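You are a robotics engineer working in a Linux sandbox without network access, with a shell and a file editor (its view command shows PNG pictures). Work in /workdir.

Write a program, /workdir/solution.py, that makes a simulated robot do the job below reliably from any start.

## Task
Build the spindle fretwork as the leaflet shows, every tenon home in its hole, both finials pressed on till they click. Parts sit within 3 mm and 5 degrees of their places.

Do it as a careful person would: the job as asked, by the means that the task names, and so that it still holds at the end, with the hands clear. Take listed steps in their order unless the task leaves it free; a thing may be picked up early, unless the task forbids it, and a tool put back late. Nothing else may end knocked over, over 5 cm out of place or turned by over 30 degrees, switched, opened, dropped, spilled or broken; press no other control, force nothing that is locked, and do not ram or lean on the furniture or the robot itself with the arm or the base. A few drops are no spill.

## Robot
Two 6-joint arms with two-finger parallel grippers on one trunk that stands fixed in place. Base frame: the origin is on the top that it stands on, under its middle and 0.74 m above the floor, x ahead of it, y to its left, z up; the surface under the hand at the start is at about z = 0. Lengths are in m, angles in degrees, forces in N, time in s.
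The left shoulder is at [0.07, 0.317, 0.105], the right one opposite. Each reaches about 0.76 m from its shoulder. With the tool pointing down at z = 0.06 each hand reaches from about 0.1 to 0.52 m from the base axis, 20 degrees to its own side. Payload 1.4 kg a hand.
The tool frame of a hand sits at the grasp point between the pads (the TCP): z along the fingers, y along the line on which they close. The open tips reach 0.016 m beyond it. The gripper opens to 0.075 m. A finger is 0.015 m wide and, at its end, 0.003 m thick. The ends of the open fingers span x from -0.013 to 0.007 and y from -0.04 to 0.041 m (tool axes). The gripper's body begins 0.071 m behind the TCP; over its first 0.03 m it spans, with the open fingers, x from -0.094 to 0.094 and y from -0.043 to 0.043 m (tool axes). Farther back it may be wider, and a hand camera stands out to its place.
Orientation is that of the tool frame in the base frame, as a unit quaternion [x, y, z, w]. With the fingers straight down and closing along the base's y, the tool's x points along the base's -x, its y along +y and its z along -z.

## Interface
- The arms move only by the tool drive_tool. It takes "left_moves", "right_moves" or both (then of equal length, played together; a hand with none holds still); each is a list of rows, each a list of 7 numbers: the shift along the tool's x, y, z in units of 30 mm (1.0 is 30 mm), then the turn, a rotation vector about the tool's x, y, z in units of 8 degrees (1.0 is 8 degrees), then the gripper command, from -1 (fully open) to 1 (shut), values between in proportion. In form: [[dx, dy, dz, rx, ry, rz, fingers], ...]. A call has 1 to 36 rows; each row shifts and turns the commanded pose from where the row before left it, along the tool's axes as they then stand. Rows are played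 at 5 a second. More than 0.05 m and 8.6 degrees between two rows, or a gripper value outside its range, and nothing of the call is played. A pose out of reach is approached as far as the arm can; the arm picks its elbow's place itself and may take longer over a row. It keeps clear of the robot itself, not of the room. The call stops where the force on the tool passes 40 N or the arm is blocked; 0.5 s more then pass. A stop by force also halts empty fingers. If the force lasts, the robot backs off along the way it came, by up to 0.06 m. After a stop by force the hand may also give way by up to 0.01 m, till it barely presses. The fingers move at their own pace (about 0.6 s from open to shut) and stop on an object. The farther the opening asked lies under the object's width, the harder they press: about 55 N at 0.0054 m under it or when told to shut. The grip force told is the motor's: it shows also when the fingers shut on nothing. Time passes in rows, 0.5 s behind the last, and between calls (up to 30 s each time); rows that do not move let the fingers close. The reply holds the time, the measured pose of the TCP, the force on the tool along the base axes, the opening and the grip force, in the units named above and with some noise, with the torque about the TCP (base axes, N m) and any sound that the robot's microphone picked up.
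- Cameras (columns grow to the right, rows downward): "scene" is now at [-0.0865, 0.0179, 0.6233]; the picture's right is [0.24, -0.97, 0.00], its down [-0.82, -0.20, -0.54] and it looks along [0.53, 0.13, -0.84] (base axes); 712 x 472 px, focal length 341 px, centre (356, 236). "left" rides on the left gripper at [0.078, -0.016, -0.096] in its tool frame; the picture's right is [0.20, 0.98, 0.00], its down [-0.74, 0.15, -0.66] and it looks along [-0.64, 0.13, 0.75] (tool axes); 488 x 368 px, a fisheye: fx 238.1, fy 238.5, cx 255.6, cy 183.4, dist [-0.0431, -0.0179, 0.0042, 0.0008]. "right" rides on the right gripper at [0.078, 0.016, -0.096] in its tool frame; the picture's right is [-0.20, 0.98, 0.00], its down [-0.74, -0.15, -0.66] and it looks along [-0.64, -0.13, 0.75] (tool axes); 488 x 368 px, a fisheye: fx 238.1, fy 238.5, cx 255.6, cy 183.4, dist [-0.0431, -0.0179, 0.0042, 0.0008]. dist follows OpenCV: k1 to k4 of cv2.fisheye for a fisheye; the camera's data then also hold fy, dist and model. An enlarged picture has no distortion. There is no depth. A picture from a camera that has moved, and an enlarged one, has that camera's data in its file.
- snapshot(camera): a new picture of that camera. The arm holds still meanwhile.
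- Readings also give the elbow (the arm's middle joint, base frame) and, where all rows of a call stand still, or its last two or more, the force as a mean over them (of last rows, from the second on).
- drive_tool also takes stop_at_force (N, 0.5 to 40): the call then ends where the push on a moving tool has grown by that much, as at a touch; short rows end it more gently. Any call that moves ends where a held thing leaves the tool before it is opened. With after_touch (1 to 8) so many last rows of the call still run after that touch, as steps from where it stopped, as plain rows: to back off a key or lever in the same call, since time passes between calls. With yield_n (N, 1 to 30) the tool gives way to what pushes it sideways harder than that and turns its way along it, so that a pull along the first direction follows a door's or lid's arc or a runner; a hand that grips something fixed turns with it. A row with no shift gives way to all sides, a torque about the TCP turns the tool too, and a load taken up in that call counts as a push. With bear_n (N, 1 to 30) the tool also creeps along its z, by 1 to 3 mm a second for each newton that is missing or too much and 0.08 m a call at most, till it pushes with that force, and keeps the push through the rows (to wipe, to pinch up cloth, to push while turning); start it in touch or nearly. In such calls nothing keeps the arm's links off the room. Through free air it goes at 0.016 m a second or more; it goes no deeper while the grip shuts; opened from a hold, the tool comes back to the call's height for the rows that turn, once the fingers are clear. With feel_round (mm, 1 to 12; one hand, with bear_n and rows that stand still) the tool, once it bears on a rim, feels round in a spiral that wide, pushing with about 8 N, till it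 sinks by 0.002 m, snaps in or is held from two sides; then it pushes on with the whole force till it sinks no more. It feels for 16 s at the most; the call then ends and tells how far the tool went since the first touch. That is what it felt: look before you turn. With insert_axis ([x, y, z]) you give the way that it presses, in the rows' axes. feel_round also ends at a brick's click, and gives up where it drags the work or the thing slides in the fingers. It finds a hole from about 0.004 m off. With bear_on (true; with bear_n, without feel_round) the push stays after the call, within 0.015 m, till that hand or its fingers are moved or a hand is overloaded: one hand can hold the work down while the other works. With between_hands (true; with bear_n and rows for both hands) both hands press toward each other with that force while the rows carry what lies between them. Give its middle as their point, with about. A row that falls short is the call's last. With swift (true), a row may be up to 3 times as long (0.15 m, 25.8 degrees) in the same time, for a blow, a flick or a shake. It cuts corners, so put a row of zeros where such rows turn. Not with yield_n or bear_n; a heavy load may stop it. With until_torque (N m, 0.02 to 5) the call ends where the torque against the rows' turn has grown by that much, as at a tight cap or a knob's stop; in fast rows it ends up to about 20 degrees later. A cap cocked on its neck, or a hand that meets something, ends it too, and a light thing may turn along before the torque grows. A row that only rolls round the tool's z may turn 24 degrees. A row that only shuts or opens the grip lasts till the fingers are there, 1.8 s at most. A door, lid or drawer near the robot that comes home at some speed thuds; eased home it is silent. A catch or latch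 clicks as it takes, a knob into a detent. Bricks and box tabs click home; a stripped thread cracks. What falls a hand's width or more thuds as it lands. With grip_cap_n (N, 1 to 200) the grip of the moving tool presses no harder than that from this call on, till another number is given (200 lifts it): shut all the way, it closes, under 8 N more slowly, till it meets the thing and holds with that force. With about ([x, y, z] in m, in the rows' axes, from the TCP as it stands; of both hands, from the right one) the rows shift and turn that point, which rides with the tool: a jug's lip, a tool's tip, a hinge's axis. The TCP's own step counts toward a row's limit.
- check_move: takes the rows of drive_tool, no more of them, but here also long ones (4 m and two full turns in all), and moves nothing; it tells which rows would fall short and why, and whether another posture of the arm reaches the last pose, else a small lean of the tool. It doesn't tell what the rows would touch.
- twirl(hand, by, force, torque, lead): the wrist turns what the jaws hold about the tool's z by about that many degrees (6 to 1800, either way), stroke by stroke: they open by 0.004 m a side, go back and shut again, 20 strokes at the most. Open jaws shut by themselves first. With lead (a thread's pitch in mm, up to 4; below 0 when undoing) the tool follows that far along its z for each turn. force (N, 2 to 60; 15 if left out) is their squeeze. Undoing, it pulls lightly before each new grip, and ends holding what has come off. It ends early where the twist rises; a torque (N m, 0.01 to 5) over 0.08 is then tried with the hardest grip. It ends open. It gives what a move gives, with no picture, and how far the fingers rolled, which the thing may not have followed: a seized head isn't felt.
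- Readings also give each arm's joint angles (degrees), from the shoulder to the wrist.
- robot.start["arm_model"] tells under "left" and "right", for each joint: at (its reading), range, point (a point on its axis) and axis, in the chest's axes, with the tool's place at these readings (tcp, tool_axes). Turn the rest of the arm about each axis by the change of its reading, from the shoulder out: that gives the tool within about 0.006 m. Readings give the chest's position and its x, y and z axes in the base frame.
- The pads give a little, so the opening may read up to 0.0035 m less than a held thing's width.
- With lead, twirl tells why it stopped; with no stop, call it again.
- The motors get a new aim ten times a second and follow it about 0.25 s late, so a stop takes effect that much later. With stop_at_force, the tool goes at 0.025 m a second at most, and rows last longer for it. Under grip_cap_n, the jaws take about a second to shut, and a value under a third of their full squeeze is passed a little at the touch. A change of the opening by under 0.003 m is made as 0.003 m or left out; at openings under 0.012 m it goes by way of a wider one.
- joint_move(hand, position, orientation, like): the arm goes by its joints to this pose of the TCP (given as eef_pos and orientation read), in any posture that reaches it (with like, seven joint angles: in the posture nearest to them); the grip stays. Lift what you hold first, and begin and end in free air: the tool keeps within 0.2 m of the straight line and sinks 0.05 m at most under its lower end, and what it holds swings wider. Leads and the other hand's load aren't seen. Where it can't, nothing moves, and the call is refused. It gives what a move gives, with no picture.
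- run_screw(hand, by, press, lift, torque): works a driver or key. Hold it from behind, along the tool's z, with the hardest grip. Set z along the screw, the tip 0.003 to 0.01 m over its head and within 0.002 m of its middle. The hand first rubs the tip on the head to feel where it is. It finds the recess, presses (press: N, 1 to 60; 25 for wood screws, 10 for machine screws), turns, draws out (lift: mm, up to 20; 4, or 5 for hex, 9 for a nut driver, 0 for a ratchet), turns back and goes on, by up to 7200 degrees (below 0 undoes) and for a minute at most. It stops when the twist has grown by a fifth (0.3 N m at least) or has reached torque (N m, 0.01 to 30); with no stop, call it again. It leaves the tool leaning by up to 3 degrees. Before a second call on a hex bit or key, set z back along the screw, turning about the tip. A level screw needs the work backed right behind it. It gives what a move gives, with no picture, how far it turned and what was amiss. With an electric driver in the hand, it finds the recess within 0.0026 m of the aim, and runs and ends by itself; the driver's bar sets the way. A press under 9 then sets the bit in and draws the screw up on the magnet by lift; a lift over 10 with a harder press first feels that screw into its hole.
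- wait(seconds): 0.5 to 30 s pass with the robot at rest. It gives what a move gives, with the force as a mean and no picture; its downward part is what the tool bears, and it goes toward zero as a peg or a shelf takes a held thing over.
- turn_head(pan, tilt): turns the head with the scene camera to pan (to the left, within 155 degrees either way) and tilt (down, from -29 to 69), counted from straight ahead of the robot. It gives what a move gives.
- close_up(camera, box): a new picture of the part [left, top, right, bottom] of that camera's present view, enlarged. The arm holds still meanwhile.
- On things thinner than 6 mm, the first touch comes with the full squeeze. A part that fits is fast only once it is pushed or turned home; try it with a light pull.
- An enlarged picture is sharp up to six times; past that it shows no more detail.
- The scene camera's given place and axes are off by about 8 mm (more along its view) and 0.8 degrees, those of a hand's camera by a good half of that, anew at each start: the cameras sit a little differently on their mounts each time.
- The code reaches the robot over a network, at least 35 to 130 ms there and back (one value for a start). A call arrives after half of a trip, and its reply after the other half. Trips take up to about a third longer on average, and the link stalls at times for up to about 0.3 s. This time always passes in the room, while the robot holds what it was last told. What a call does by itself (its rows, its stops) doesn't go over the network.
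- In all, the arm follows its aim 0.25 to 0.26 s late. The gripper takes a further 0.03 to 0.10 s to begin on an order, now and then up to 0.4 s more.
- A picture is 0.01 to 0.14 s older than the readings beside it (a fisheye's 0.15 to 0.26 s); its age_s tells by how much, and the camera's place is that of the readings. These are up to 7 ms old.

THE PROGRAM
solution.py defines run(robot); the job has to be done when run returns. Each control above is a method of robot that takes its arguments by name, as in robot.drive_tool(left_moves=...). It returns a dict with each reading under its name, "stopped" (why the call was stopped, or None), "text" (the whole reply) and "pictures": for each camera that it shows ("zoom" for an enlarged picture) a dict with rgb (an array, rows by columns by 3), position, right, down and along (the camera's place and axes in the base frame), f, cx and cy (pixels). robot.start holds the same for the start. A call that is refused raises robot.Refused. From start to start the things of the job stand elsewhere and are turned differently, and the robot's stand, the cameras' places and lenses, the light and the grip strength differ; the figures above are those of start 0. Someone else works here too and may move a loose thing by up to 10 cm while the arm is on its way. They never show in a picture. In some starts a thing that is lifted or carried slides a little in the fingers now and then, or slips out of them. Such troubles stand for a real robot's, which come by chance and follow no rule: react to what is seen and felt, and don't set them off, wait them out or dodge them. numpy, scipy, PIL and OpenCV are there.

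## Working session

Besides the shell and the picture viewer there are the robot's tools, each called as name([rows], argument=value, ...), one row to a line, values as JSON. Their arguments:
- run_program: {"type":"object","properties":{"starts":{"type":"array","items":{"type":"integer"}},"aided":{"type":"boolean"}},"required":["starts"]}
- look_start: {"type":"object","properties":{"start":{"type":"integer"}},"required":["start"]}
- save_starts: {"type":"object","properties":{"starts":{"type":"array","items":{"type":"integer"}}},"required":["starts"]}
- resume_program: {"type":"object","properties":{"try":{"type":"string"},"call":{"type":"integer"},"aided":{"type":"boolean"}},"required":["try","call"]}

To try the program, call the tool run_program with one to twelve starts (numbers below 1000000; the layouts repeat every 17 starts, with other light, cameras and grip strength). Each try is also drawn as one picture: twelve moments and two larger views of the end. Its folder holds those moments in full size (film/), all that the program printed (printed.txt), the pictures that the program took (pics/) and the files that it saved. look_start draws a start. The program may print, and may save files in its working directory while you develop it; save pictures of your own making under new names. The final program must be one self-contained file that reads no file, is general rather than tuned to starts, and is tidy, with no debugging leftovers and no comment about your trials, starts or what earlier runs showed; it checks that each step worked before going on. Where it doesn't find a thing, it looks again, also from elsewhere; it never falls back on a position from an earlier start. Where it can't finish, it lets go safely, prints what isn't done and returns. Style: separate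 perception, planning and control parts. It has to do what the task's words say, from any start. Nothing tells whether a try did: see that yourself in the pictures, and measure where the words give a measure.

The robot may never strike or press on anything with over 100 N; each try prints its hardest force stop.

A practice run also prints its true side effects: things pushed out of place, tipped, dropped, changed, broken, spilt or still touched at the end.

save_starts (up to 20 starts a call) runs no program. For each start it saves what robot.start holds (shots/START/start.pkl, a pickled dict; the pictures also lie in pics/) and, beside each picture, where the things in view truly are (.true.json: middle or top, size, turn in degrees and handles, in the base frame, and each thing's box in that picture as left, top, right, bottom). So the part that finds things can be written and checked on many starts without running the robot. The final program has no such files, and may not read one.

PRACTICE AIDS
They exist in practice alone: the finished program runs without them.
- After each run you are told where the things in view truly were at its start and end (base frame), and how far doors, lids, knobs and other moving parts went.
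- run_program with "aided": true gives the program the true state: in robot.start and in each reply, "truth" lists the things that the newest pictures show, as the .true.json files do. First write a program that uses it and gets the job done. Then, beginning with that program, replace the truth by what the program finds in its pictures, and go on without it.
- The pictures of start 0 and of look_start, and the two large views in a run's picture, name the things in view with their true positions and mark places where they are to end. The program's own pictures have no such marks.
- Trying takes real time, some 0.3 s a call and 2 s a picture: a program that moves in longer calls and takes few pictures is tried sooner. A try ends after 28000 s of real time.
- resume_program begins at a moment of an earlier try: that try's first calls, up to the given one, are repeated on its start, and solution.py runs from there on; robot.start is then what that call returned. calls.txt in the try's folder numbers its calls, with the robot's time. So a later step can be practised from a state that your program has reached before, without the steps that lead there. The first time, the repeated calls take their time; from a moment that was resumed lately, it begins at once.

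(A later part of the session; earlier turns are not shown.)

```bash
cd /workdir; cat src/f2_handling.py src/g_job.py
```

```text
# ======================================================================================
# Control: handling the parts
# ======================================================================================

ENTRY = 4 * MM


class Handling:
    """Takes parts up, seats them and presses them home, watching them all the way."""

    def __init__(self, survey):
        self.world, self.eyes, self.scene = survey.world, survey.eyes, survey.scene
        self.belief, self.grip = survey.world.belief, None

    def held_by(self, hand):
        return next(iter(self.world.all_on(hand.arm)), None)

    def sight_loose(self, hand, part):
        """Checks on a part that is about to be taken."""
        view = self.eyes.shoot(hand.camera, part.outline(), 15 * MM)
        if view is not None:
            self.eyes.observe_setting(view, hand.camera, part.parent, part.middle(), part)
            leeways = [slid(part, 2, 3), slid(part, 7, 10)] if part.parent is TABLE else [LEANING, spread(1, 2)]
            if self.eyes.observe(view, hand.camera, part, leeways):
                return
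        raise Trouble("the %s is not where it was" % part.kind)

    def sight_held(self, hand, part, seat=None):
        """Finds how a part sits in the fingers and, given its seat, where that is."""
        points = part.outline()
        if seat is not None and isinstance(getattr(seat.base, "shape", None), Turned):
            points = np.r_[points, seat.base.outline(90 * MM)]
        self.belief.loosen(part.place, in_fingers(part, 0.3, 0.3))
        view = self.eyes.shoot(hand.camera, points, 15 * MM)
        leeways = [in_fingers(part, 3, 3), in_fingers(part, 10, 8), in_fingers(part, 16, 22)]
        if not (view and self.eyes.observe(view, hand.camera, part, leeways)):
            raise Trouble("the %s is not in the fingers as it should be" % part.kind)
        if seat is not None:
            self.eyes.observe_setting(view, hand.camera, seat.base, carry(part.pose(), part.ends()).mean(0))

    def sight_whole(self, part, rail):
        """Looks at the held top rail over all the rods with the scene camera, which sees both of its ends."""
        view = self.eyes.shoot(self.scene, np.r_[part.outline(), rail.outline()])
        for thing in (rail, *self.world.all_on(rail), part) if view else ():
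            self.eyes.observe(view, self.scene, thing)

    def pick(self, hand, plan):
        part, base, self.grip = plan.part, plan.part.parent, plan.grip
        hand.set_fingers(plan.grip.opening)
        hand.travel(backed_off(part.pose() @ plan.tool))
        self.sight_loose(hand, part)
        if not best_station(Obstacles(self.world, hand.arm, plan.grip.opening - MM), [approach(part.pose() @ plan.tool)], 0):
            raise Trouble("the way to the %s is not free" % part.kind)
        hand.glide(backed_off(part.pose() @ plan.tool, 18 * MM))
        self.sight_loose(hand, part)
        hand.settle(part.pose() @ plan.tool, 1 * MM, step=5 * MM)
        hand.set_fingers(0)
        if not -4.5 * MM < hand.arm.gap - plan.grip.width < 1.5 * MM:
            raise Trouble("the fingers missed the %s" % part.kind)
        held = inverse(plan.tool)
        self.belief.set_down(part, hand.arm, held, respread(spread((1.5, 0.4, 1.5), (0.7, 2, 0.7)), held))
        self.lift_clear(hand, part, 0 if base is TABLE else base.shape.size[2])
        if base is not TABLE:
            self.belief.loosen(base.place, slid(base, 1, 0.5))

    def lift_clear(self, hand, part, level):
        """Raises a held part till it is seen to hang above that level."""
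        for _ in range(3):
            hand.withdraw(max(level + 12 * MM - part.outline()[:, 2].min(), 8 * MM) * UP)
            self.sight_held(hand, part)
            if part.outline()[:, 2].min() > level + 4 * MM:
                return
        raise Trouble("the %s does not come clear" % part.kind)

    def line_up(self, hand, part, seat, like):
        """Brings the leading points of a held part right above where they go in."""
        for attempt in range(6):
            self.sight_held(hand, part, seat)
            if part.kind == "top rail" and seat.base is not TABLE:
                self.sight_whole(part, seat.base)
            aim, points = seat.tool_for(part, seat.stroke + 4 * MM, like), carry(part.place.value, part.ends())
            miss = np.linalg.norm(hand.miss(aim, points)[:, :2], axis=1).max()
            doubt = np.sqrt(np.trace(self.belief.predict(seat, part)[1][:2, :2]))
            if seat.base is TABLE or attempt and max(miss, doubt - 0.5 * MM) < (0.6 + 0.35 * attempt) * MM:
                return
            hand.settle(aim, 0.6 * MM, points)
        raise Trouble("the %s cannot be lined up with its place" % part.kind)

    def put(self, hand, seat, plan):
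        """Carries the held part to its seat, feels it in and lets go of it."""
        part, like = plan.part, seat.pose() @ plan.tool
        hand.travel(seat.tool_for(part, seat.stroke + HOVER, like))
        for attempt in range(4):
            self.line_up(hand, part, seat, like)
            seated = shifted(seat.tool_for(part, seat.stroke, like), -seat.stroke * UP)
            points = carry(part.place.value, part.ends()) if part.kind == "top rail" else [plan.grip.depth * UP]
            if hand.push(seated, points, seat.stroke - ENTRY, np.inf, 7 + 4 * attempt) < seat.stroke - ENTRY + 0.5 * MM:
                break
            hand.glide(seat.tool_for(part, seat.stroke + HOVER, like))
        else:
            raise Trouble("the %s does not go into its place" % part.kind)
        snaps = hand.snaps
        try:
            hand.push(seated, points, seat.slack, 4, 6 if seat.base is TABLE else 22)
        finally:
            part.clicked = hand.snaps > snaps
            self.let_go(hand, part, seat.base)
        if seat.base is not TABLE:
            self.inspect(hand.camera, part, seat)

    def let_go(self, hand, part, base):
        hand.set_fingers(self.grip.opening)
        self.belief.hand_over(part, base)
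        self.belief.loosen(part.place, slid(part, 2, 4) + spread(1, 2) if base is TABLE else spread(0.5, 0.5))
        self.shake_up(base)
        hand.back_off()

    def shake_up(self, base):
        """Allows for what the touch of a hand may have done to the base and to what it stands on."""
        while base is not TABLE:
            self.belief.loosen(base.place, slid(base, 1, 0.4) if base.parent is TABLE else 0.1 * LEANING)
            base = base.parent

    def inspect(self, camera, part, seat):
        """Looks how high a part stands on its seat, with the scene camera too if need be; tells as Eyes.gauge does."""
        way = np.concatenate([carry(shifted(seat.pose(), height * UP) @ inverse(part.pose()), part.outline())
                              for height in (0, seat.stroke)])
        seen = None
        for camera in dict.fromkeys((self.scene,) if part.kind == "top rail" else ()) | {camera: None, self.scene: None}:
            view = self.eyes.shoot(camera, way, 20 * MM)
            if view is not None:
                self.eyes.observe_setting(view, camera, seat.base, seat.pose()[:3, 3], part)
                seen = self.judge(view, camera, part, seat)
            if seen:
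                break
        return seen

    def judge(self, view, camera, part, seat):
        seen = self.eyes.gauge(view, camera, part, seat)
        if seen is not None:
            low = seat.height_of(part) < (2.5 if part.presses else 1.7) * MM
            part.home = seen and low and (part.clicked or part.kind != "finial")
        return seen

    def press(self, hand, seat, plan):
        """Bears on a part that is not home yet: with the finger tips on a ball, else with the part in the grip."""
        part, grip = plan.part, plan.grip

        def tool():
            return seat.pose() @ pose(p=max(seat.height_of(part), 0) * UP) @ plan.tool

        hand.set_fingers(grip.opening)
        hand.travel(backed_off(tool(), STEP_BACK))
        planned = tool()
        if not self.inspect(hand.camera, part, seat):
            raise Trouble("the %s is not to be seen in its place" % part.kind)
        if part.home or stride(planned, tool()) > 6 * MM:
            return
        hand.glide(backed_off(tool(), STEP_BACK))
        hand.settle(shifted(tool(), (0 if grip.pinch else 3 * MM) * UP), step=5 * MM)
        hand.set_fingers(0 if grip.pinch else grip.width)
        snaps, most = hand.snaps, min(26 + 5 * part.presses, 36)
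        try:
            firm = most if part.kind == "finial" else 5 + 5 * part.presses
            hand.push(seat.pose() @ plan.tool, [grip.depth * UP], 0, firm, most)
        finally:
            part.clicked, part.presses = part.clicked or hand.snaps > snaps, part.presses + 1
            hand.set_fingers(grip.opening)
            self.shake_up(seat.base)
            hand.back_off(STEP_BACK)
        self.inspect(hand.camera, part, seat)

    def get_clear(self, hand):
        """After a mishap: forgets a part that was lost and takes the hand away from whatever it is at."""
        part = self.held_by(hand)
        if part is not None and hand.arm.gap < 4 * MM:
            self.world.forget(part)
            part = None
        if part is None and hand.fingers == 1:
            hand.set_fingers(self.grip.opening)
        if Obstacles(self.world, hand.arm, hand.arm.gap).clearance(hand.arm.joints)[0, 0] < 6 * MM:
            hand.withdraw(25 * MM * (-hand.arm.pose()[:3, 2] if part is None else UP))


# ======================================================================================
# The job
# ======================================================================================

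# The leaflet's steps: each part and the hole of the bottom rail that it goes into or over.
STEPS = (("post", 1), ("post", 7), ("spindle", 3), ("spindle", 5), ("low dowel", 2), ("low dowel", 6), ("high dowel", 4),
         ("ball", 2), ("ball", 4), ("ball", 6), ("top rail", 4), ("finial", 1), ("finial", 7))
ROD_IN_HOLE = {hole: kind for kind, hole in STEPS if kind in RODS}
COLLARS = {"low dowel": 30, "high dowel": 72}
MOST_SETBACKS = 10
AWKWARD = -9


class Job:
    """Works through the leaflet, always on the first part that is not home."""

    def __init__(self, robot):
        self.survey = Survey(robot)
        self.world, self.handling = self.survey.world, Handling(self.survey)

    def seat_for(self, kind, hole):
        """The seat of a step, or None while what it rests on is missing."""
        rails = self.world.all_of("bottom rail")
        if not rails:
            return None
        if kind in RODS:
            return Seat(kind, rails[0], pose(p=rails[0].shape.holes[hole - 1]), 19)
        if kind == "top rail":
            return Seat(kind, rails[0], pose(p=154 * MM * UP), 30)
        rod = self.occupant(self.seat_for(ROD_IN_HOLE[hole], hole))
        if rod is None:
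            return None
        if kind == "finial":
            return Seat(kind, rod, pose(p=148 * MM * UP), 12, 3.5)
        collar = COLLARS[rod.kind]
        return Seat(kind, rod, pose(p=(collar + 13) * MM * UP), 143 - collar, 98 - collar)

    def occupant(self, seat):
        parts = self.world.all_on(seat.base) if seat else []
        return next((part for part in parts if part.kind == seat.kind
                     and np.linalg.norm(relative(seat, part)[:2, 3]) < 15 * MM), None)

    def open_steps(self):
        parts = [self.occupant(self.seat_for(*step)) for step in STEPS]
        return [step for step, part in zip(STEPS, parts) if part is None or not part.home]

    def choose(self, plans_for):
        """The best of the plans that each arm can make, with a leaning to the arm at work; that arm is made ready."""
        def liking(plan):
            return plan.merit + plan.arm.learnt + (plan.arm is self.survey.hand.arm)

        arms = sorted(self.world.arms.values(), key=lambda arm: arm is not self.survey.hand.arm)
        plan = plans_for(arms[0])
        if plan is None or plan.merit < -3:
            plan = max(filter(None, (plan, plans_for(arms[1]))), key=liking, default=None)
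        if plan is None:
            return None
        known = plan.arm.learnt
        self.survey.use(plan.arm.side)
        return plan if known else self.choose(plans_for)

    def fetch(self, seat):
        """Takes up a part for the seat; if no arm can well bring one there in one go, first moves one to a better spot."""
        if not self.survey.free_parts(seat.kind):
            self.survey.seek(seat.kind)
        parts, grips = self.survey.free_parts(seat.kind), grips_for(seat.kind)
        plan = self.choose(lambda arm: best_plan(plan_transfer(self.world, arm, part, part.pose(), seat, grips) for part in parts))
        for part in parts if plan is None or plan.merit < AWKWARD else ():
            first, rest = not part.moved_aside and plan_relay(self.world, part, seat) or (None, None)
            if first is not None:
                hand = self.survey.use(first.arm.side)
                self.handling.pick(hand, plan_transfer(self.world, hand.arm, part, part.pose(), rest, [first.grip]) or first)
                part.moved_aside = plan is not None
                return self.put_down(hand, part, [rest])
        if plan is None:
            raise Trouble("no arm can bring a %s to its place" % seat.kind)
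        self.handling.pick(self.survey.hand, plan)

    def put_down(self, hand, part, seats):
        """Puts the held part on the first of the seats that the arm can reach, else aside."""
        def rests():
            yield from sorted(rests_for(self.world, part),
                              key=lambda rest: (rest.base is TABLE, np.linalg.norm(rest.pose()[:3, 3] - part.middle())))

        for seat in itertools.chain(seats, rests()):
            plan = plan_leaving(self.world, hand.arm, part, seat, self.handling.grip, inverse(part.place.value))
            if plan is not None:
                return self.handling.put(hand, seat, plan)
        raise Trouble("there is no place to put the %s" % part.kind)

    def finish(self, part, seat):
        if part.presses >= 5:
            raise Trouble("the %s does not go home" % part.kind)
        plan = self.choose(lambda arm: plan_pressing(self.world, arm, part, seat))
        if plan is None:
            raise Trouble("no arm can press the %s home" % part.kind)
        self.handling.press(self.survey.hand, seat, plan)

    def advance(self, kind, hole):
        """Does the next thing for one step."""
        seat, hand = self.seat_for(kind, hole), self.survey.hand
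        if seat is None:
            return self.survey.seek("bottom rail")
        held, part = self.handling.held_by(hand), self.occupant(seat)
        if held is not None:
            self.put_down(hand, held, [seat] if held.kind == kind and part is None else [])
        elif part is not None:
            self.finish(part, seat)
        else:
            self.fetch(seat)

    def review(self):
        """Checks with the scene camera that what has been built is still there and home."""
        self.survey.park()
        eyes, scene = self.survey.eyes, self.survey.scene
        for rail in self.world.all_of("bottom rail"):
            view = eyes.shoot(scene, np.concatenate([thing.outline() for thing in (rail, *self.world.riders(rail))]), 30 * MM)
            for step in STEPS if view and eyes.observe(view, scene, rail, [slid(rail, 3, 2)]) else ():
                seat = self.seat_for(*step)
                part = self.occupant(seat)
                if part is not None and self.handling.judge(view, scene, part, seat) is False:
                    self.world.forget(part)

    def recover(self):
        if self.survey.hand is None:
            return self.survey.begin()
        self.handling.get_clear(self.survey.hand)
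        self.survey.take_stock()
        self.review()

    def build(self):
        for _ in range(2):
            for _ in range(6 * len(STEPS)):
                if not self.open_steps():
                    break
                self.advance(*self.open_steps()[0])
            self.review()
            if not self.open_steps():
                return
        raise Trouble("the parts do not stay home")

    def wind_up(self):
        """Puts aside whatever is still held and takes the arms away."""
        hand = self.survey.hand
        if hand is not None:
            self.handling.get_clear(hand)
            if self.handling.held_by(hand) is not None:
                self.put_down(hand, self.handling.held_by(hand), [])
        self.survey.park()

    def do(self):
        for _ in range(MOST_SETBACKS):
            try:
                self.recover()
                self.build()
                print("The fretwork is built.")
                return
            except Trouble as trouble:
                print("Setback: %s." % trouble)
        try:
            self.wind_up()
        except Trouble as trouble:
            print("While winding up: %s." % trouble)
        print("Not done: " + ", ".join("the %s at hole %d" % step for step in self.open_steps()))


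def run(robot):
    Job(robot).do()
```

```bash
cd /workdir; cat exp/dev.py exp/e22.py exp/mk.sh exp/lg.sh exp/raw.py exp/mont.py exp/truthworld.py exp/t6.py
```

```text
# ---- dev wrapper ----
import pickle, time, base64, zlib
np.set_printoptions(precision=1,suppress=True,linewidth=200)
NAMES={'wide bottom rail':'bottom rail','narrow top rail':'top rail','drilled offcut':'rack','dark end post':'post','turned spindle':'spindle','low collar dowel':'low dowel','high collar dowel':'high dowel','drilled ball':'ball','acorn finial':'finial'}
LOG=open('log.txt','w')
def log(*a): print('#%d'%Spy.calls,*a,file=LOG,flush=True)
class Spy:
    clock=0; calls=0; truth=[]; pics=0; cur=None; last=None
    def __init__(s,robot): s._r=robot; s.start=robot.start; s.Refused=robot.Refused; Spy.truth=robot.start.get('truth') or []
    def __getattr__(s,n):
        f=getattr(s._r,n)
        def g(**k):
            r=f(**k); Spy.calls+=1
            if r.get('truth'): Spy.truth=r['truth']
            Spy.clock=r.get('clock',Spy.clock)
            extra=[l for l in r['text'].split('\n') if l.strip() and not l.startswith(('left_','right_','chest','stops so far','head','left j','right j','clock'))]
            if n=='drive_tool' and extra: log('!!',extra)
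            return r
        return g
def _flush():
    if Spy.cur is not None:
        n,img,txt,_=Spy.cur
        for i,t in enumerate(txt[:14]): cv2.putText(img,t,(3,12+13*i),0,0.42,(255,255,255),1,cv2.LINE_AA)
        cv2.imwrite('ov%04d.jpg'%n,img[...,::-1],[1,88]); Spy.cur=None
_shoot=Eyes.shoot_box
def shoot_box(self,camera,low,high):
    _flush(); v=_shoot(self,camera,low,high); Spy.pics+=1
    Spy.cur=(Spy.calls,((np.clip(v.rgb,0,255)/255.)**0.75*255).astype(np.uint8).copy(),['#%d %s f%d'%(Spy.calls,camera.name,v.focal)],v); return v
Eyes.shoot_box=shoot_box
def _paint(view,kind,f,screens,t):
    if Spy.cur and Spy.cur[3] is view:
        Spy.cur[2].append(t); tr=Trace(view,SHAPES[kind],f.T,screens)
        for q in tr.pixels: cv2.circle(Spy.cur[1],tuple(np.round(q*16).astype(int)),11,(0,255,0) if f.good else (255,0,0),-1,cv2.LINE_AA,4)
_fit=Eyes.fit
def fit(self,view,camera,thing,leeway=None):
    f=_fit(self,view,camera,thing,leeway)
    if f.in_sight:
        d=pose_log(inverse(relative(camera,thing))@f.T)
        t='%s%s q%.2f n%d s%.0f d%.1f/%.1f'%(thing.kind,'' if leeway is None else '+',f.quality,f.edges,f.surprise,np.linalg.norm(d[:3]+np.cross(d[3:],thing.shape.middle))/MM,np.linalg.norm(d[3:])/DEG)
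        log('   fit',camera.name[0],t,'' if f.good else 'NO'); _paint(view,thing.kind,f,self.world.screens(camera,thing),t)
    return f
Eyes.fit=fit
_try=Eyes.try_out
def try_out(self,view,camera,parent,guesses,screens):
    fits=_try(self,view,camera,parent,guesses,screens); k=int(np.argmax([f.merit for f in fits])); f=fits[k]
    by={}
    for g,x in zip(guesses,fits): by[g[0]]=max(by.get(g[0],-9),x.merit)
    t='%s q%.2f n%d s%.0f o%.2f'%(guesses[k][0],f.quality,f.edges,f.surprise,f.open_share)
    log('   try',camera.name[0],t,(camera.pose()@f.T)[:3,3]/MM,' '.join('%s:%.2f'%(a[:4],b) for a,b in by.items()) if len(by)>1 else '','' if f.good else 'NO'); _paint(view,guesses[k][0],f,screens,t)
    return fits
Eyes.try_out=try_out
def show_truth(*kinds):
    log('truth',[(NAMES[t['name']],t['centre'],t['tilt'],t['yaw']) for t in Spy.truth if NAMES.get(t['name']) in kinds])
def show_cal(w,side):
    a=w.arms[side]; c=w.cameras[side]; sd=np.sqrt(np.diag(w.belief.cov))
    log('cal',side,'off',a.offsets.value/DEG,sd[a.offsets.rows]/DEG,'mount',pose_log(inverse(c.told)@c.mount.value)/np.repeat([MM,DEG],3),sd[c.mount.rows][:3]/MM)
def tilt_of(g): return round((180-np.degrees(np.arctan2(g.tool[0,2],g.tool[2,2]))+180)%360-180)
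def compare(w,truth):
    out=[]; left=list(w.things)
    for t in {(t['name'],tuple(t['centre'])):t for t in truth if t['name'] in NAMES}.values():
        c=[x for x in left if x.kind==NAMES[t['name']] and np.linalg.norm(x.middle()-t['centre'])<.03]
        if c: x=min(c,key=lambda x:np.linalg.norm(x.middle()-t['centre'])); left.remove(x); out.append('%s %.0f'%(x.kind[:4],np.linalg.norm(x.middle()-t['centre'])/MM))
        else: out.append('MISSING %s %s'%(t['name'],t['centre']))
    return ', '.join(out+['EXTRA %s %s'%(x.kind,x.middle()/MM) for x in left if x.kind!='rack'])
# ---- recorder ----
REC={'fits':[],'joints':[]}
_align=align
def _desc(sh):
    for k,v in SHAPES.items():
        if v is sh: return k
    return ('cloud',sh.balls.astype(np.float32)) if isinstance(sh,Cloud) else ('hull',sh.corners.astype(np.float32))
def align(view,shape,expected,cov,screens=()):
    f=_align(view,shape,expected,cov,screens)
    if f.in_sight:
        import inspect; who=[fr.function for fr in inspect.stack(0)[1:7]]
        if 'find_loose' not in who or f.merit>.6:
            REC['fits'].append(dict(call=Spy.calls,pic=Spy.pics,kind=_desc(shape),expected=expected,cov=cov,screens=[(_desc(s),T) for s,T in screens if not isinstance(s,Cloud) or len(REC['fits'])<0],T=f.T,q=f.quality,s=f.surprise,who=who,balance=getattr(view,'bal',None)))
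    return f
_vi=View.__init__
def _vinit(s,p,b): _vi(s,p,b); s.bal=b
View.__init__=_vinit
_play=Hand.play
def play(s,readings,rest=1,start=None,**o):
    if not hasattr(s,'cmd'): s.cmd=s.arm.reading()
    if len(readings): s.cmd=s.cmd@inverse(s.arm.reading() if start is None else start)@readings[-1]
    _play(s,readings,rest,start,**o)
    import inspect
    REC['joints'].append((Spy.calls,s.side,joints_for(s.side,s.cmd),s.arm.joints,s.force(),len(readings),rest,[fr.function for fr in inspect.stack(0)[1:4]],joints_for(s.side,readings[-1]) if len(readings) else None))
Hand.play=play
def save_rec(): pickle.dump(REC,open('rec.pkl','wb'))


def wrap(cls,name,before=None,after=None):
    f=getattr(cls,name)
    def g(self,*a,**k):
        if before: before(self,*a,**k)
        try: r=f(self,*a,**k)
        except Trouble as t:
            if not getattr(t,'logged',0): t.logged=1; log('TROUBLE in',name,t)
            raise
        if after: after(r,self,*a,**k)
        return r
    setattr(cls,name,g)
def pl(p): return '%s %s tilt%d w%d merit %.1f at %s'%(p.arm.side,p.part.kind,tilt_of(p.grip),p.grip.width/MM,p.merit,p.part.middle()/MM)
def near_truth(part):
    c=[t for t in Spy.truth if NAMES.get(t['name'])==part.kind]
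    if not c: return ''
    t=min(c,key=lambda t:np.linalg.norm(part.middle()-t['centre']))
    return 'TRUE %s tilt %s'%(np.array(t['centre'])/MM,t.get('tilt'))
def held_err(part,plan_tool=None):
    return pose_log(part.place.value)
wrap(Job,'advance',lambda s,k,h:log('== advance',k,h,'t=%.0f'%Spy.clock))
wrap(Job,'recover',lambda s:log('== recover'),lambda r,s:log('RESULT',compare(s.world,Spy.truth)))
wrap(Job,'review',lambda s:log('== review'),lambda r,s:log('open',s.open_steps()))
wrap(Survey,'learn_arm',lambda s,h:log('learn',h.side),lambda r,s,h:show_cal(s.world,h.side))
wrap(Survey,'seek',lambda s,k:log('seek',k))
def _picked(r,s,h,p):
    d=p.part.place.value@p.tool; log('picked gap %.1f'%(h.arm.gap/MM),'off',(carry(p.part.place.value,carry(p.tool,p.grip.depth*UP))-p.grip.depth*UP)/MM,'axis %.1f'%(angle_between(p.part.place.value[:3,2],inverse(p.tool)[:3,2])/DEG))
wrap(Handling,'pick',lambda s,h,p:log('pick',pl(p)),_picked)
wrap(Handling,'put',lambda s,h,seat,p:log('put',pl(p),'->',seat.pose()[:3,3]/MM))
wrap(Handling,'press',lambda s,h,seat,p:log('press',pl(p)))
wrap(Handling,'line_up')
wrap(Handling,'sight_held',None,lambda r,s,h,part,seat=None:seat is not None and log('  over seat',carry(relative(seat,part),part.ends()).ravel()/MM,'lean %.1f'%(angle_between(seat.pose()[:3,2],part.pose()[:3,2])/DEG),'doubt %.1f'%(np.sqrt(np.trace(s.belief.predict(seat,part)[1][:2,:2]))/MM)))
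wrap(Handling,'judge',None,lambda r,s,v,c,part,seat:log('  judge',c.name,part.kind,r,'h %.1f'%(seat.height_of(part)/MM),'home',part.home,'clicked',part.clicked,near_truth(part)))
class P: seated=None; steps=[]
def _push0(s,seated,point,end,firm,most): P.seated,P.point,P.steps=seated,point,[]
wrap(Hand,'push',_push0,lambda r,s,seated,point,end,firm,most:log('  push end %.1f firm %.0f most %.0f -> %.1f |'%(end/MM,firm,most,r/MM),' '.join(P.steps)))
def _re(r,s,a,b):
    m=s.miss(P.seated,P.point)/MM; m=m[m[:,2].argmax()]; P.steps.append('%.1f:%.0fN(%.0f,%.0f;%.0f)'%(m[2],s.force(),m[0],m[1],angle_between(s.arm.pose()[:3,2],P.seated[:3,2])/DEG))
wrap(Hand,'reaim',None,_re)
wrap(Hand,'travel_to')
MOST_SETBACKS=4
def run(robot):
    robot=Spy(robot); t0=time.process_time(); J=Job(robot)
    try: J.do()
    except Exception:
        import traceback; log(traceback.format_exc()); print(traceback.format_exc()[-600:])
    _flush(); save_rec(); print('calls %d pics %d clock %.0f cpu %.0f'%(Spy.calls,Spy.pics,Spy.clock,time.process_time()-t0))
#!/bin/sh
# mk.sh eN : src + dev wrapper + experiment -> solution.py
cd /workdir; cat src/[a-z]*.py exp/dev.py > solution.py; for f in "$@"; do cat exp/$f.py >> solution.py; done; python3 -m py_compile solution.py
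#!/bin/sh
# lg.sh RUNDIR FROM TO [width] : log without fits between call numbers
awk -v a=$2 -v b=$3 '{n=substr($1,2)+0} n>=a && n<=b' /workdir/runs/$1/log.txt | grep -v "stops so far: [0-9]*, the hardest at [0-9]* N'\]$" | grep -v "${SKIP:-   fit\|   try}" | cut -c1-${4:-400}
import glob,os
def raw(d,n):
    ov=sorted(int(os.path.basename(f)[2:6]) for f in glob.glob(d+'/ov*.jpg')); z=sorted(glob.glob(d+'/pics/*_zoom.png'),key=lambda f:int(os.path.basename(f).split('_')[0]))
    return z[ov.index(n)]
import sys,os
from PIL import Image
import numpy as np
def mont(files,out,cols=2,gain=1.0,size=None):
    ims=[Image.open(f).convert('RGB') if isinstance(f,str) else Image.fromarray(f) for f in files]
    if size: ims=[i.resize((size,int(size*i.height/i.width))) for i in ims]
    w=max(i.width for i in ims); h=max(i.height for i in ims); rows=(len(ims)+cols-1)//cols
    W=Image.new('RGB',(w*cols,h*rows))
    for j,im in enumerate(ims): W.paste(im,((j%cols)*w,(j//cols)*h))
    a=np.asarray(W)/255.
    Image.fromarray((a**(1/gain)*255).astype(np.uint8)).save(out)
def name(d,n):
    if n.isdigit(): return '%s/ov%04d.jpg'%(d,int(n))
    return f'{d}/{n}.png' if os.path.exists(f'{d}/{n}.png') else f'{d}/{n}.jpg'
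if __name__=='__main__':
    d=sys.argv[1]; mont([name(d,n) for n in sys.argv[4:]],'/workdir/pics/m.png',int(sys.argv[2]),float(sys.argv[3]))
from lib import *
NAMES={'wide bottom rail':'bottom rail','narrow top rail':'top rail','drilled offcut':'rack','dark end post':'post','turned spindle':'spindle','low collar dowel':'low dowel','high collar dowel':'high dowel','drilled ball':'ball','acorn finial':'finial'}
def truth_things(k):
    seen={}
    for c in ('scene','left','right'):
        for t in json.load(open(f'/workdir/shots/{k}/pics/000_{c}.true.json'))['things']:
            if t['name'] in NAMES: seen[(t['name'],tuple(t['centre']))]=t
    return list(seen.values())
def true_pose(t):
    kind=NAMES[t['name']]; S=SHAPES[kind]; R=rot_z(t['yaw']*DEG)
    if kind=='finial': R=R@rot_y(90*DEG)
    return kind,pose(R,np.array(t['centre'])-R@S.middle)
def make_world(k):
    start=pickle.load(open(f'/workdir/shots/{k}/start.pkl','rb')); w=World(start); th=[true_pose(t) for t in truth_things(k)]
    for s,a in w.arms.items(): a.joints=PARKED[s]
    for sel,first in ((lambda y:y>0.2,0),(lambda y:y<0.2,0)):
        rods=sorted([(kd,T) for kd,T in th if kd in RODS and sel(T[1,3])],key=lambda o:o[1][0,3])
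        d=unit(rods[-1][1][:3,3]-rods[0][1][:3,3]); R=rot_z(np.arctan2(d[1],d[0]))
        rack=w.add('rack',TABLE,pose(R,(rods[0][1][:3,3]+0.099*d)*[1,1,0]),spread(1,1))
        for j,(kd,T) in enumerate(rods): w.add(kd,rack,pose(p=SHAPES['rack'].holes[j]),spread(.3,.3))
    for kd,T in th:
        if kd not in RODS: w.add(kd,TABLE,T,spread(1,1))
    return w,start
# offline: plan the whole job on the truth of each layout (no routes unless ROUTE=1)
from truthworld import *
import time,os
np.set_printoptions(precision=2,suppress=True,linewidth=200)
def tilt_of(g): return round((180-np.degrees(np.arctan2(g.tool[0,2],g.tool[2,2]))+180)%360-180)
class R: pass
for k in map(int,sys.argv[1:]):
    w,start=make_world(k); r=R(); r.start=start; J=Job(r); J.world=J.survey.world=w; t0=time.process_time()
    for t in w.all_on(TABLE): w.ground+=list(t.outline()[:,:2])
    cur='left'; out=[]; w.arms['left'].learnt=True
    def pick(f):
        global cur
        ps=[p for p in (f(a) for a in w.arms.values()) if p]
        if not ps: return None
        p=max(ps,key=lambda p:p.merit+(p.arm.side==cur)+(p.arm.side=='left')); cur=p.arm.side; return p
    d=lambda p:'%s%d%s(%.1f)'%(p.arm.side[0].upper(),tilt_of(p.grip),'@%d'%(p.grip.tool[0,3]/MM) if p.part.kind=='top rail' else '',p.merit) if p else 'NONE'
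    for kind,hole in STEPS:
        seat=J.seat_for(kind,hole); parts=J.survey.free_parts(kind); txt=kind[:2]+str(hole)+':'
        if not parts: out.append(txt+'unknown'); w.add(kind,seat.base,seat.place,spread(1,1)); continue
        f=lambda a:best_plan(plan_transfer(w,a,p,p.pose(),seat,grips_for(kind)) for p in parts)
        p=pick(f)
        if p is None or p.merit<AWKWARD:
            for part in parts:
                rl=plan_relay(w,part,seat)
                if rl: txt+='RELAY %s%s%s>'%(d(rl[0]),'E' if rl[0].grip.width>.04 else '',(rl[1].pose()[:2,3]/MM).round()); w.belief.set_down(part,rl[1].base,rl[1].place,spread(1,1)); p=pick(f); break
        txt+=d(p); part=p.part if p else parts[0]
        if kind in('ball','finial'):
            w.belief.set_down(part,seat.base,shifted(seat.place,seat.slack*UP),spread(1,1)); txt+='+'+d(pick(lambda a:plan_pressing(w,a,part,seat)))
        w.belief.set_down(part,seat.base,seat.place,spread(1,1)); out.append(txt)
    print(k,' '.join(out[int(os.environ.get('FROM',0)):]),'cpu %.0f'%(time.process_time()-t0),flush=True)
```

```bash
cd /workdir; ls runs/023_start3 | head -8; for s in 3 4 9 15; do echo "== $s"; cat runs/023_start$s/printed.txt | cut -c1-300 | head -12; done; grep -n "ball" runs/023_start3/log.txt | grep -v "   fit\|   try" | cut -c1-220 | head -50
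```

```text
calls.txt
film
film.png
log.txt
ov0005.jpg
ov0006.jpg
ov0007.jpg
ov0008.jpg
== 3
Setback: the left arm was stopped: stopped in row 10 (left hand): the force on the tool passed its limit at 41 N (the readings are from after the stop); the commanded pose is now the measured one.
Setback: the top rail is not to be seen in its place.
Setback: the top rail is not to be seen in its place.
Setback: no arm can press the low dowel home.
Not done: the low dowel at hole 2, the top rail at hole 4, the finial at hole 1, the finial at hole 7
calls 702 pics 170 clock 1198 cpu 163
== 4
Setback: the finial is not in the fingers as it should be.
Setback: no free way for the right arm.
Setback: no free way for the right arm.
Setback: no free way for the right arm.
While winding up: there is no place to put the finial.
Not done: the finial at hole 7
calls 706 pics 138 clock 1179 cpu 98
== 9
Setback: no ball is to be found.
Setback: no free way for the right arm.
Setback: no free way for the right arm.
Setback: no free way for the right arm.
While winding up: no free way for the right arm.
Not done: the ball at hole 6, the top rail at hole 4, the finial at hole 1, the finial at hole 7
calls 474 pics 149 clock 902 cpu 260
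== 15
Setback: the left arm was stopped: stopped in row 7 (left hand): the held thing left the tool; the commanded pose is now the measured one.
Setback: no arm can bring a finial to its place.
Setback: no arm can bring a finial to its place.
Setback: no arm can bring a finial to its place.
Not done: the finial at hole 7
calls 613 pics 146 clock 968 cpu 97
62:#37 RESULT bott 11, post 11, low  11, spin 12, high 11, spin 11, low  12, post 11, ball 11, ball 11, ball 11, top  11, fini 11, fini 10, rack 12
265:#264 == advance ball 2 t=420
266:#264 pick left ball tilt25 w29 merit -2.4 at [127.9  -4.1  13. ]
271:#274 == advance ball 2 t=437
272:#274 put left ball tilt25 w29 merit -1.0 at [129.8  -3.8  24.3] -> [252.8 180.8  67.2]
292:#303   judge left ball True h 62.4 home False clicked False TRUE [248. 172. 130.] tilt 0
293:#303 == advance ball 2 t=486
294:#303 press left ball tilt34 w13 merit -5.5 at [253.  180.5 129.2]
300:#306   judge left ball True h 62.5 home False clicked False TRUE [248. 172. 130.] tilt 0
306:#329   judge left ball None h 62.4 home False clicked False TRUE [255. 171. 127.] tilt 1
312:#330   judge scene ball None h 62.4 home False clicked False TRUE [255. 171. 127.] tilt 1
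313:#330 == advance ball 2 t=542
314:#330 press left ball tilt34 w13 merit -5.6 at [260.3 180.3 129.3]
320:#332   judge left ball True h 58.6 home False clicked False TRUE [252. 171. 126.] tilt 2
326:#355   judge left ball None h 58.5 home False clicked False TRUE [261. 168. 127.] tilt 1
332:#356   judge scene ball None h 58.5 home False clicked False TRUE [261. 168. 127.] tilt 1
333:#356 == advance ball 2 t=593
334:#356 press left ball tilt44 w13 merit -6.5 at [265.8 177.6 125.3]
339:#358   judge left ball True h 57.8 home False clicked False TRUE [255. 170. 126.] tilt 2
348:#386   judge left ball None h 57.8 home False clicked False TRUE [161. 180. 115.] tilt 42
356:#387   judge scene ball None h 57.8 home False clicked False TRUE [161. 180. 115.] tilt 42
357:#387 == advance ball 2 t=654
358:#387 press left ball tilt38 w13 merit -6.1 at [265.  178.5 124.5]
366:#389   judge left ball True h 57.9 home False clicked False TRUE [255. 170. 125.] tilt 2
412:#434   judge scene ball True h -0.2 home True clicked False TRUE [255. 169.  67.] tilt 1
413:#434 open [('ball', 4), ('ball', 6), ('top rail', 4), ('finial', 1), ('finial', 7)]
414:#434 RESULT bott 11, post 12, low  11, spin 12, high 12, spin 11, low  11, post 11, ball 11, ball 11, ball 12, top  11, fini 12, fini 10, rack 12
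415:#434 == advance ball 4 t=719
416:#434 pick left ball tilt20 w29 merit -2.2 at [335.7 403.6  12.9]
429:#445 == advance ball 4 t=766
430:#445 put left ball tilt20 w29 merit -1.1 at [334.3 402.8  23.5] -> [262.7 277.  109.5]
469:#470   judge left ball True h -0.5 home True clicked False TRUE [257. 266. 109.] tilt 2
470:#470 == advance ball 6 t=808
471:#470 pick left ball tilt20 w29 merit -2.9 at [333.6 191.7  12.9]
486:#478 == advance ball 6 t=822
487:#478 put left ball tilt20 w29 merit -1.1 at [334.1 192.8  22.2] -> [263.  379.4  68.3]
529:#501   judge left ball True h -0.6 home True clicked False TRUE [257. 369.  67.] tilt 0
702:#612   judge scene ball True h 0.9 home True clicked False TRUE [255. 169.  67.] tilt 0
704:#612   judge scene ball True h -3.9 home True clicked False TRUE [256. 263. 109.] tilt 4
706:#612   judge scene ball True h -1.1 home True clicked False TRUE [257. 370.  67.] tilt 0
710:#612 RESULT bott 11, post 12, low  12, spin 12, high 13, spin 12, low  11, post 11, ball 12, ball 14, ball 12, top  15, fini 12, fini 10, rack 12
883:#702   judge scene ball True h -5.9 home True clicked False TRUE [256. 168.  67.] tilt 1
885:#702   judge scene ball True h -2.2 home True clicked False TRUE [255. 263. 109.] tilt 4
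887:#702   judge scene ball True h -1.4 home True clicked False TRUE [257. 369.  67.] tilt 1
891:#702 RESULT bott 11, post 12, low  13, spin 12, high 12, spin 12, low  12, post 11, ball 12, ball 13, ball 11, top  15, fini 12, fini 10, rack 12
```

View /workdir/start0/pics/000_scene.png

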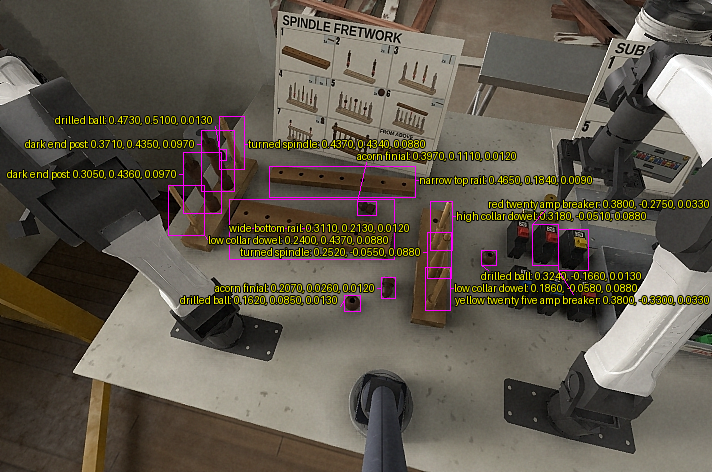

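```bash
cd /workdir; sh exp/lg.sh 023_start3 264 435 1200
```

```text
#264   judge left high dowel True h -1.0 home True clicked False TRUE [253. 271.  86.] tilt 0
#264 == advance ball 2 t=420
#264 pick left ball tilt25 w29 merit -2.4 at [127.9  -4.1  13. ]
#274 picked gap 28.2 off [ 0.4  0.  -0.5] axis 0.2
#274 == advance ball 2 t=437
#274 put left ball tilt25 w29 merit -1.0 at [129.8  -3.8  24.3] -> [252.8 180.8  67.2]
#276   over seat [ -1.4   2.1 108.9] lean 0.4 doubt 0.7
#281   over seat [  0.5   0.  104.5] lean 0.4 doubt 0.6
#285   push end 109.0 firm inf most 7 -> 107.3 | 115.8:1N(-0,0;0) 111.3:1N(-1,-0;0) 107.3:1N(-0,0;0)
#300   push end 68.0 firm 4 most 22 -> 64.4 | 106.1:4N(1,-1;0) 106.0:6N(2,-1;0) 105.6:7N(1,-2;1) 105.2:11N(1,-1;0) 104.7:13N(-1,1;0) 102.1:14N(-7,6;2) 98.3:14N(-7,6;2) 93.1:14N(-5,5;2) 89.2:14N(-4,5;2) 80.8:15N(-7,6;1) 69.9:15N(-7,6;2) 65.1:15N(-7,5;2) 61.5:14N(-6,6;2) 62.5:3N(-2,3;1)
#303   judge left ball True h 62.4 home False clicked False TRUE [248. 172. 130.] tilt 0
#303 == advance ball 2 t=486
#303 press left ball tilt34 w13 merit -5.5 at [253.  180.5 129.2]
#306   judge left ball True h 62.5 home False clicked False TRUE [248. 172. 130.] tilt 0
#326   push end 0.0 firm 5 most 26 -> -2.3 | 65.9:4N(2,-1;1) 65.2:5N(1,-0;1) 65.0:5N(0,-1;0) 64.6:7N(1,0;0) 63.5:11N(-1,-0;0) 60.1:15N(-7,7;2) 56.2:21N(-9,7;2) 27.9:-1N(-56,33;16) 20.6:1N(-5,1;1) 12.2:2N(-1,-1;0) 5.8:2N(0,-1;0) -0.9:1N(0,0;0) -2.3:2N(0,1;0)
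#329   judge left ball None h 62.4 home False clicked False TRUE [255. 171. 127.] tilt 1
#330   judge scene ball None h 62.4 home False clicked False TRUE [255. 171. 127.] tilt 1
#330 == advance ball 2 t=542
#330 press left ball tilt34 w13 merit -5.6 at [260.3 180.3 129.3]
#332   judge left ball True h 58.6 home False clicked False TRUE [252. 171. 126.] tilt 2
#352   push end 0.0 firm 10 most 31 -> -2.5 | 59.2:0N(-0,1;0) 56.7:2N(1,-2;1) 55.1:8N(5,-3;2) 44.3:-1N(-17,10;5) 40.3:1N(-5,3;1) 38.4:1N(-1,0;0) 35.6:2N(2,-1;1) 29.7:2N(0,-0;0) 22.8:2N(0,-0;0) 14.2:2N(0,-1;0) 6.0:2N(-1,-0;0) -0.3:2N(1,1;0) -1.5:1N(-1,0;0) -2.5:1N(1,-1;0)
#355   judge left ball None h 58.5 home False clicked False TRUE [261. 168. 127.] tilt 1
#356   judge scene ball None h 58.5 home False clicked False TRUE [261. 168. 127.] tilt 1
#356 == advance ball 2 t=593
#356 press left ball tilt44 w13 merit -6.5 at [265.8 177.6 125.3]
#358   judge left ball True h 57.8 home False clicked False TRUE [255. 170. 126.] tilt 2
#383   push end 0.0 firm 15 most 36 -> -18.9 | 60.6:2N(2,0;1) 60.1:2N(2,-1;1) 59.6:2N(2,-0;0) 59.5:2N(1,-0;1) 59.3:2N(1,-0;0) 58.7:4N(1,-1;0) 58.3:4N(1,-0;1) 58.0:4N(1,-1;0) 57.6:5N(1,0;0) 56.6:5N(1,-1;0) 56.8:6N(0,1;0) 54.7:8N(-0,0;1) 52.9:9N(-1,2;1) 31.4:5N(-27,13;8) 22.2:1N(-7,8;3) 14.3:2N(-1,0;0) 8.8:3N(0,-1;0) 2.6:9N(1,-2;1) -18.9:1N(-25,20;7)
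#386   judge left ball None h 57.8 home False clicked False TRUE [161. 180. 115.] tilt 42
#387   judge scene ball None h 57.8 home False clicked False TRUE [161. 180. 115.] tilt 42
#387 == advance ball 2 t=654
#387 press left ball tilt38 w13 merit -6.1 at [265.  178.5 124.5]
#389   judge left ball True h 57.9 home False clicked False TRUE [255. 170. 125.] tilt 2
#412 !! ['stops so far: 1, the hardest at 41 N', 'stopped in row 10 (left hand): the force on the tool passed its limit at 41 N (the readings are from after the stop); the commanded pose is now the measured one']
#412 TROUBLE in reaim the left arm was stopped: stopped in row 10 (left hand): the force on the tool passed its limit at 41 N (the readings are from after the stop); the commanded pose is now the measured one
#414 == recover
#433 == review
#434   judge scene post True h -0.2 home True clicked False TRUE [254. 120.  95.] tilt 0
#434   judge scene post True h -0.1 home True clicked False TRUE [258. 420.  95.] tilt 0
#434   judge scene spindle True h -0.3 home True clicked False TRUE [255. 220.  86.] tilt 0
#434   judge scene spindle True h 0.1 home True clicked False TRUE [257. 320.  86.] tilt 0
#434   judge scene low dowel True h 0.7 home True clicked False TRUE [255. 170.  86.] tilt 0
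#434   judge scene low dowel True h 1.3 home True clicked False TRUE [258. 370.  86.] tilt 0
#434   judge scene high dowel True h 0.5 home True clicked False TRUE [257. 267.  86.] tilt 2
#434   judge scene ball True h -0.2 home True clicked False TRUE [255. 169.  67.] tilt 1
#434 open [('ball', 4), ('ball', 6), ('top rail', 4), ('finial', 1), ('finial', 7)]
#434 RESULT bott 11, post 12, low  11, spin 12, high 12, spin 11, low  11, post 11, ball 11, ball 11, ball 12, top  11, fini 12, fini 10, rack 12
#434 == advance ball 4 t=719
#434 pick left ball tilt20 w29 merit -2.2 at [335.7 403.6  12.9]
```

```bash
cd /workdir; for s in 022_start0 022_start4 023_start3 023_start4 023_start9 023_start15; do echo "== $s"; grep -v "   fit\|   try" runs/$s/log.txt | grep -A6 "put .* ball" | grep "put \|push end 68\|push end 26" | cut -c1-420; done
```

```text
== 022_start0
#288 put left ball tilt25 w29 merit -1.0 at [ 321.1 -168.6   23.6] -> [306.9 111.5  67. ]
#310   push end 68.0 firm 4 most 22 -> 66.0 | 105.2:-1N(1,-0;0) 103.0:0N(0,-0;0) 100.4:1N(-0,-0;0) 98.0:1N(-0,-0;0) 94.7:1N(0,0;0) 88.3:1N(-0,-0;0) 80.5:1N(-0,0;0) 72.5:1N(0,-0;0) 67.3:1N(1,0;0) 66.0:1N(0,0;0)
#321 put left ball tilt20 w29 merit -1.1 at [155.6  85.1  24.5] -> [306.6 212.2 108.8]
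#354   push end 26.0 firm 4 most 22 -> 23.0 | 64.3:6N(2,-1;1) 63.7:8N(-1,1;0) 63.4:10N(-1,1;0) 63.1:13N(-2,0;0) 61.7:13N(-3,2;1) 59.4:13N(-0,-0;0) 56.0:14N(-1,0;0) 52.3:14N(-1,-0;0) 46.4:12N(0,1;0) 38.2:14N(0,-0;0) 30.2:13N(-1,0;1) 25.4:14N(1,-0;0) 23.7:13N(-1,1;0) 22.6:13N(1,0;0) 21.9:14N(-0,-0;0) 20.3:14N(-0,-0;0) 21.3:3N(0,-1;1)
#398 put left ball tilt25 w29 merit -1.0 at [468.5 508.8  21.8] -> [305.4 312.4  67.1]
#416   push end 68.0 firm 4 most 22 -> 64.7 | 105.4:1N(0,-0;0) 101.2:1N(-0,0;0) 95.0:1N(-0,-0;0) 88.1:0N(0,0;0) 79.3:1N(0,-1;0) 72.3:1N(-0,-0;0) 66.7:0N(0,-1;0) 64.7:1N(-0,1;0)
== 022_start4
#281 put left ball tilt25 w29 merit -1.0 at [215.3  96.   25.1] -> [302.8  91.   67.4]
#306   push end 68.0 firm 4 most 22 -> 66.2 | 104.1:1N(-0,-0;0) 101.9:1N(-0,1;0) 99.8:1N(-1,-1;0) 98.9:1N(-0,-0;0) 96.7:1N(0,1;0) 94.8:1N(0,-0;0) 91.9:1N(-1,-0;0) 87.7:-0N(1,0;0) 82.4:1N(-0,0;0) 75.1:-0N(1,0;0) 67.0:-0N(0,-1;0) 66.2:0N(-0,-1;0)
#331 put left ball tilt25 w29 merit -0.9 at [-146.9  539.3  239.7] -> [308.3 191.  108.9]
#364   push end 26.0 firm 4 most 22 -> 24.1 | 64.0:4N(3,-1;1) 63.9:5N(3,-2;1) 63.5:7N(-1,2;0) 62.9:10N(-0,1;0) 62.1:15N(-3,1;0) 60.5:15N(-4,3;1) 58.1:16N(-1,1;0) 53.4:16N(-4,2;1) 46.6:16N(1,0;0) 37.8:16N(-3,1;1) 29.6:17N(2,-1;0) 24.2:16N(-2,1;1) 23.0:16N(1,-1;1) 22.5:16N(-1,-0;0) 20.8:16N(0,0;0) 23.1:5N(6,-4;1)
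#421 put left ball tilt25 w29 merit -1.1 at [-147.8  539.7  239.5] -> [313.4 290.7  67.7]
#450   push end 68.0 firm 4 most 22 -> 66.4 | 106.1:4N(1,0;0) 105.5:7N(-1,1;0) 105.2:8N(-1,-0;1) 103.8:11N(-2,0;1) 102.0:12N(-4,1;1) 98.0:12N(-3,0;1) 94.3:12N(-1,0;0) 87.9:12N(-1,-1;0) 80.1:12N(-0,1;0) 70.5:12N(-0,0;0) 67.4:12N(0,0;0) 65.9:12N(-0,-0;0) 64.2:12N(-1,0;0) 64.0:11N(-0,0;0) 65.2:1N(1,1;1)
== 023_start3
#274 put left ball tilt25 w29 merit -1.0 at [129.8  -3.8  24.3] -> [252.8 180.8  67.2]
#300   push end 68.0 firm 4 most 22 -> 64.4 | 106.1:4N(1,-1;0) 106.0:6N(2,-1;0) 105.6:7N(1,-2;1) 105.2:11N(1,-1;0) 104.7:13N(-1,1;0) 102.1:14N(-7,6;2) 98.3:14N(-7,6;2) 93.1:14N(-5,5;2) 89.2:14N(-4,5;2) 80.8:15N(-7,6;1) 69.9:15N(-7,6;2) 65.1:15N(-7,5;2) 61.5:14N(-6,6;2) 62.5:3N(-2,3;1)
#445 put left ball tilt20 w29 merit -1.1 at [334.3 402.8  23.5] -> [262.7 277.  109.5]
#478 put left ball tilt20 w29 merit -1.1 at [334.1 192.8  22.2] -> [263.  379.4  68.3]
== 023_start4
#286 put left ball tilt25 w29 merit -1.0 at [215.3  97.6  26.5] -> [301.9  90.9  67.1]
#304   push end 68.0 firm 4 most 22 -> 65.9 | 104.6:1N(-0,0;0) 100.5:1N(-1,-1;0) 95.7:-0N(1,1;0) 86.2:1N(0,-1;0) 79.0:1N(0,0;0) 70.9:1N(1,1;0) 65.9:1N(0,0;0)
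#315 put left ball tilt25 w29 merit -1.2 at [495.1 178.2  24. ] -> [309.4 191.1 108.6]
#346   push end 26.0 firm 4 most 22 -> 22.9 | 64.1:4N(1,-1;0) 63.9:4N(1,-1;0) 63.8:6N(1,-1;0) 63.7:7N(2,-1;1) 63.7:6N(2,0;0) 63.4:8N(1,-1;1) 63.1:11N(1,-0;1) 62.7:14N(1,-0;0) 62.3:15N(-1,1;0) 60.4:16N(-2,1;1) 58.0:15N(-3,2;1) 54.7:16N(-3,0;1) 49.8:16N(-4,2;1) 42.5:17N(-4,2;1) 33.9:16N(-3,2;1) 25.0:16N(-3,3;1) 22.5:17N(-4,2;1) 19.5:16N(-4,2;1) 21.8:5N(-1,0;0)
#388 put left ball tilt25 w29 merit -1.0 at [ 56.  110.1  24.5] -> [318.  290.7  66.7]
#416   push end 68.0 firm 4 most 22 -> 66.2 | 105.2:2N(1,0;0) 104.6:6N(6,-0;2) 104.3:7N(3,0;1) 103.9:8N(1,1;0) 103.6:9N(1,0;0) 103.5:12N(1,0;1) 102.5:11N(-1,-0;0) 99.9:12N(-1,-1;1) 97.3:12N(-3,0;1) 92.9:13N(-2,0;0) 87.2:14N(-1,0;0) 77.6:14N(-3,0;0) 69.2:13N(-3,-0;1) 65.3:13N(-3,-0;1) 63.6:12N(-3,0;1) 64.5:0N(-1,0;0)
== 023_start9
#308 put left ball tilt25 w29 merit -1.0 at [179.2 -51.8  23.6] -> [347.9 210.8  67.2]
#330   push end 68.0 firm 4 most 22 -> 65.7 | 103.2:1N(-0,-0;0) 99.8:1N(-0,-0;0) 94.4:1N(-0,-0;0) 86.3:1N(0,1;0) 78.2:1N(0,-1;0) 70.0:1N(-0,0;0) 67.9:-1N(0,0;0) 66.5:1N(-0,0;0) 65.7:-0N(0,0;0)
#341 put left ball tilt20 w29 merit -0.9 at [224.9 121.6  25. ] -> [337.4 309.9 108.2]
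#369   push end 26.0 firm 4 most 22 -> 23.3 | 65.1:7N(3,0;1) 64.8:6N(2,-1;1) 64.3:11N(1,-0;1) 64.4:9N(0,0;0) 64.2:13N(0,0;0) 61.5:12N(-1,-1;0) 60.0:13N(-1,-1;0) 56.8:13N(-1,1;0) 53.3:12N(-1,-0;0) 47.2:13N(-1,-0;0) 38.4:13N(-1,-1;0) 30.8:13N(-1,1;0) 23.9:13N(-2,0;0) 23.0:13N(-2,-1;0) 20.9:13N(-2,0;0) 21.5:1N(1,0;0)
== 023_start15
#279 put left ball tilt20 w29 merit -1.0 at [142.5 107.7  24.6] -> [284.7  97.1  66.5]
#305   push end 68.0 firm 4 most 22 -> 65.4 | 103.9:1N(0,-0;0) 100.3:-1N(0,-1;0) 95.1:1N(1,-1;0) 87.5:1N(1,-0;0) 78.8:1N(-0,-1;0) 71.4:1N(1,-0;0) 66.9:1N(1,0;0) 65.4:0N(0,-0;0)
#316 put left ball tilt20 w29 merit -1.2 at [143.6 160.9  25.2] -> [289.3 196.  108.7]
#342   push end 26.0 firm 4 most 22 -> 23.9 | 63.1:0N(0,0;0) 62.0:9N(7,-3;2) 61.7:9N(1,0;0) 61.3:12N(0,0;0) 60.4:16N(1,1;0) 57.6:17N(-6,4;2) 54.5:18N(-6,3;2) 50.3:19N(-4,3;1) 45.2:20N(-3,4;1) 34.7:19N(-6,5;2) 24.4:18N(-10,5;3) 21.8:17N(-7,5;2) 20.4:16N(-5,4;2) 21.5:4N(-4,4;1)
#400 put left ball tilt20 w29 merit -1.2 at [368.5 273.4  24.8] -> [289.9 295.5  66.5]
#420   push end 68.0 firm 4 most 22 -> 66.4 | 104.1:1N(-0,-0;0) 100.4:1N(0,-1;0) 94.7:1N(0,0;0) 87.0:1N(1,-0;0) 79.4:0N(0,0;0) 70.7:1N(-0,1;0) 67.6:1N(0,0;0) 66.4:1N(0,0;0)
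```

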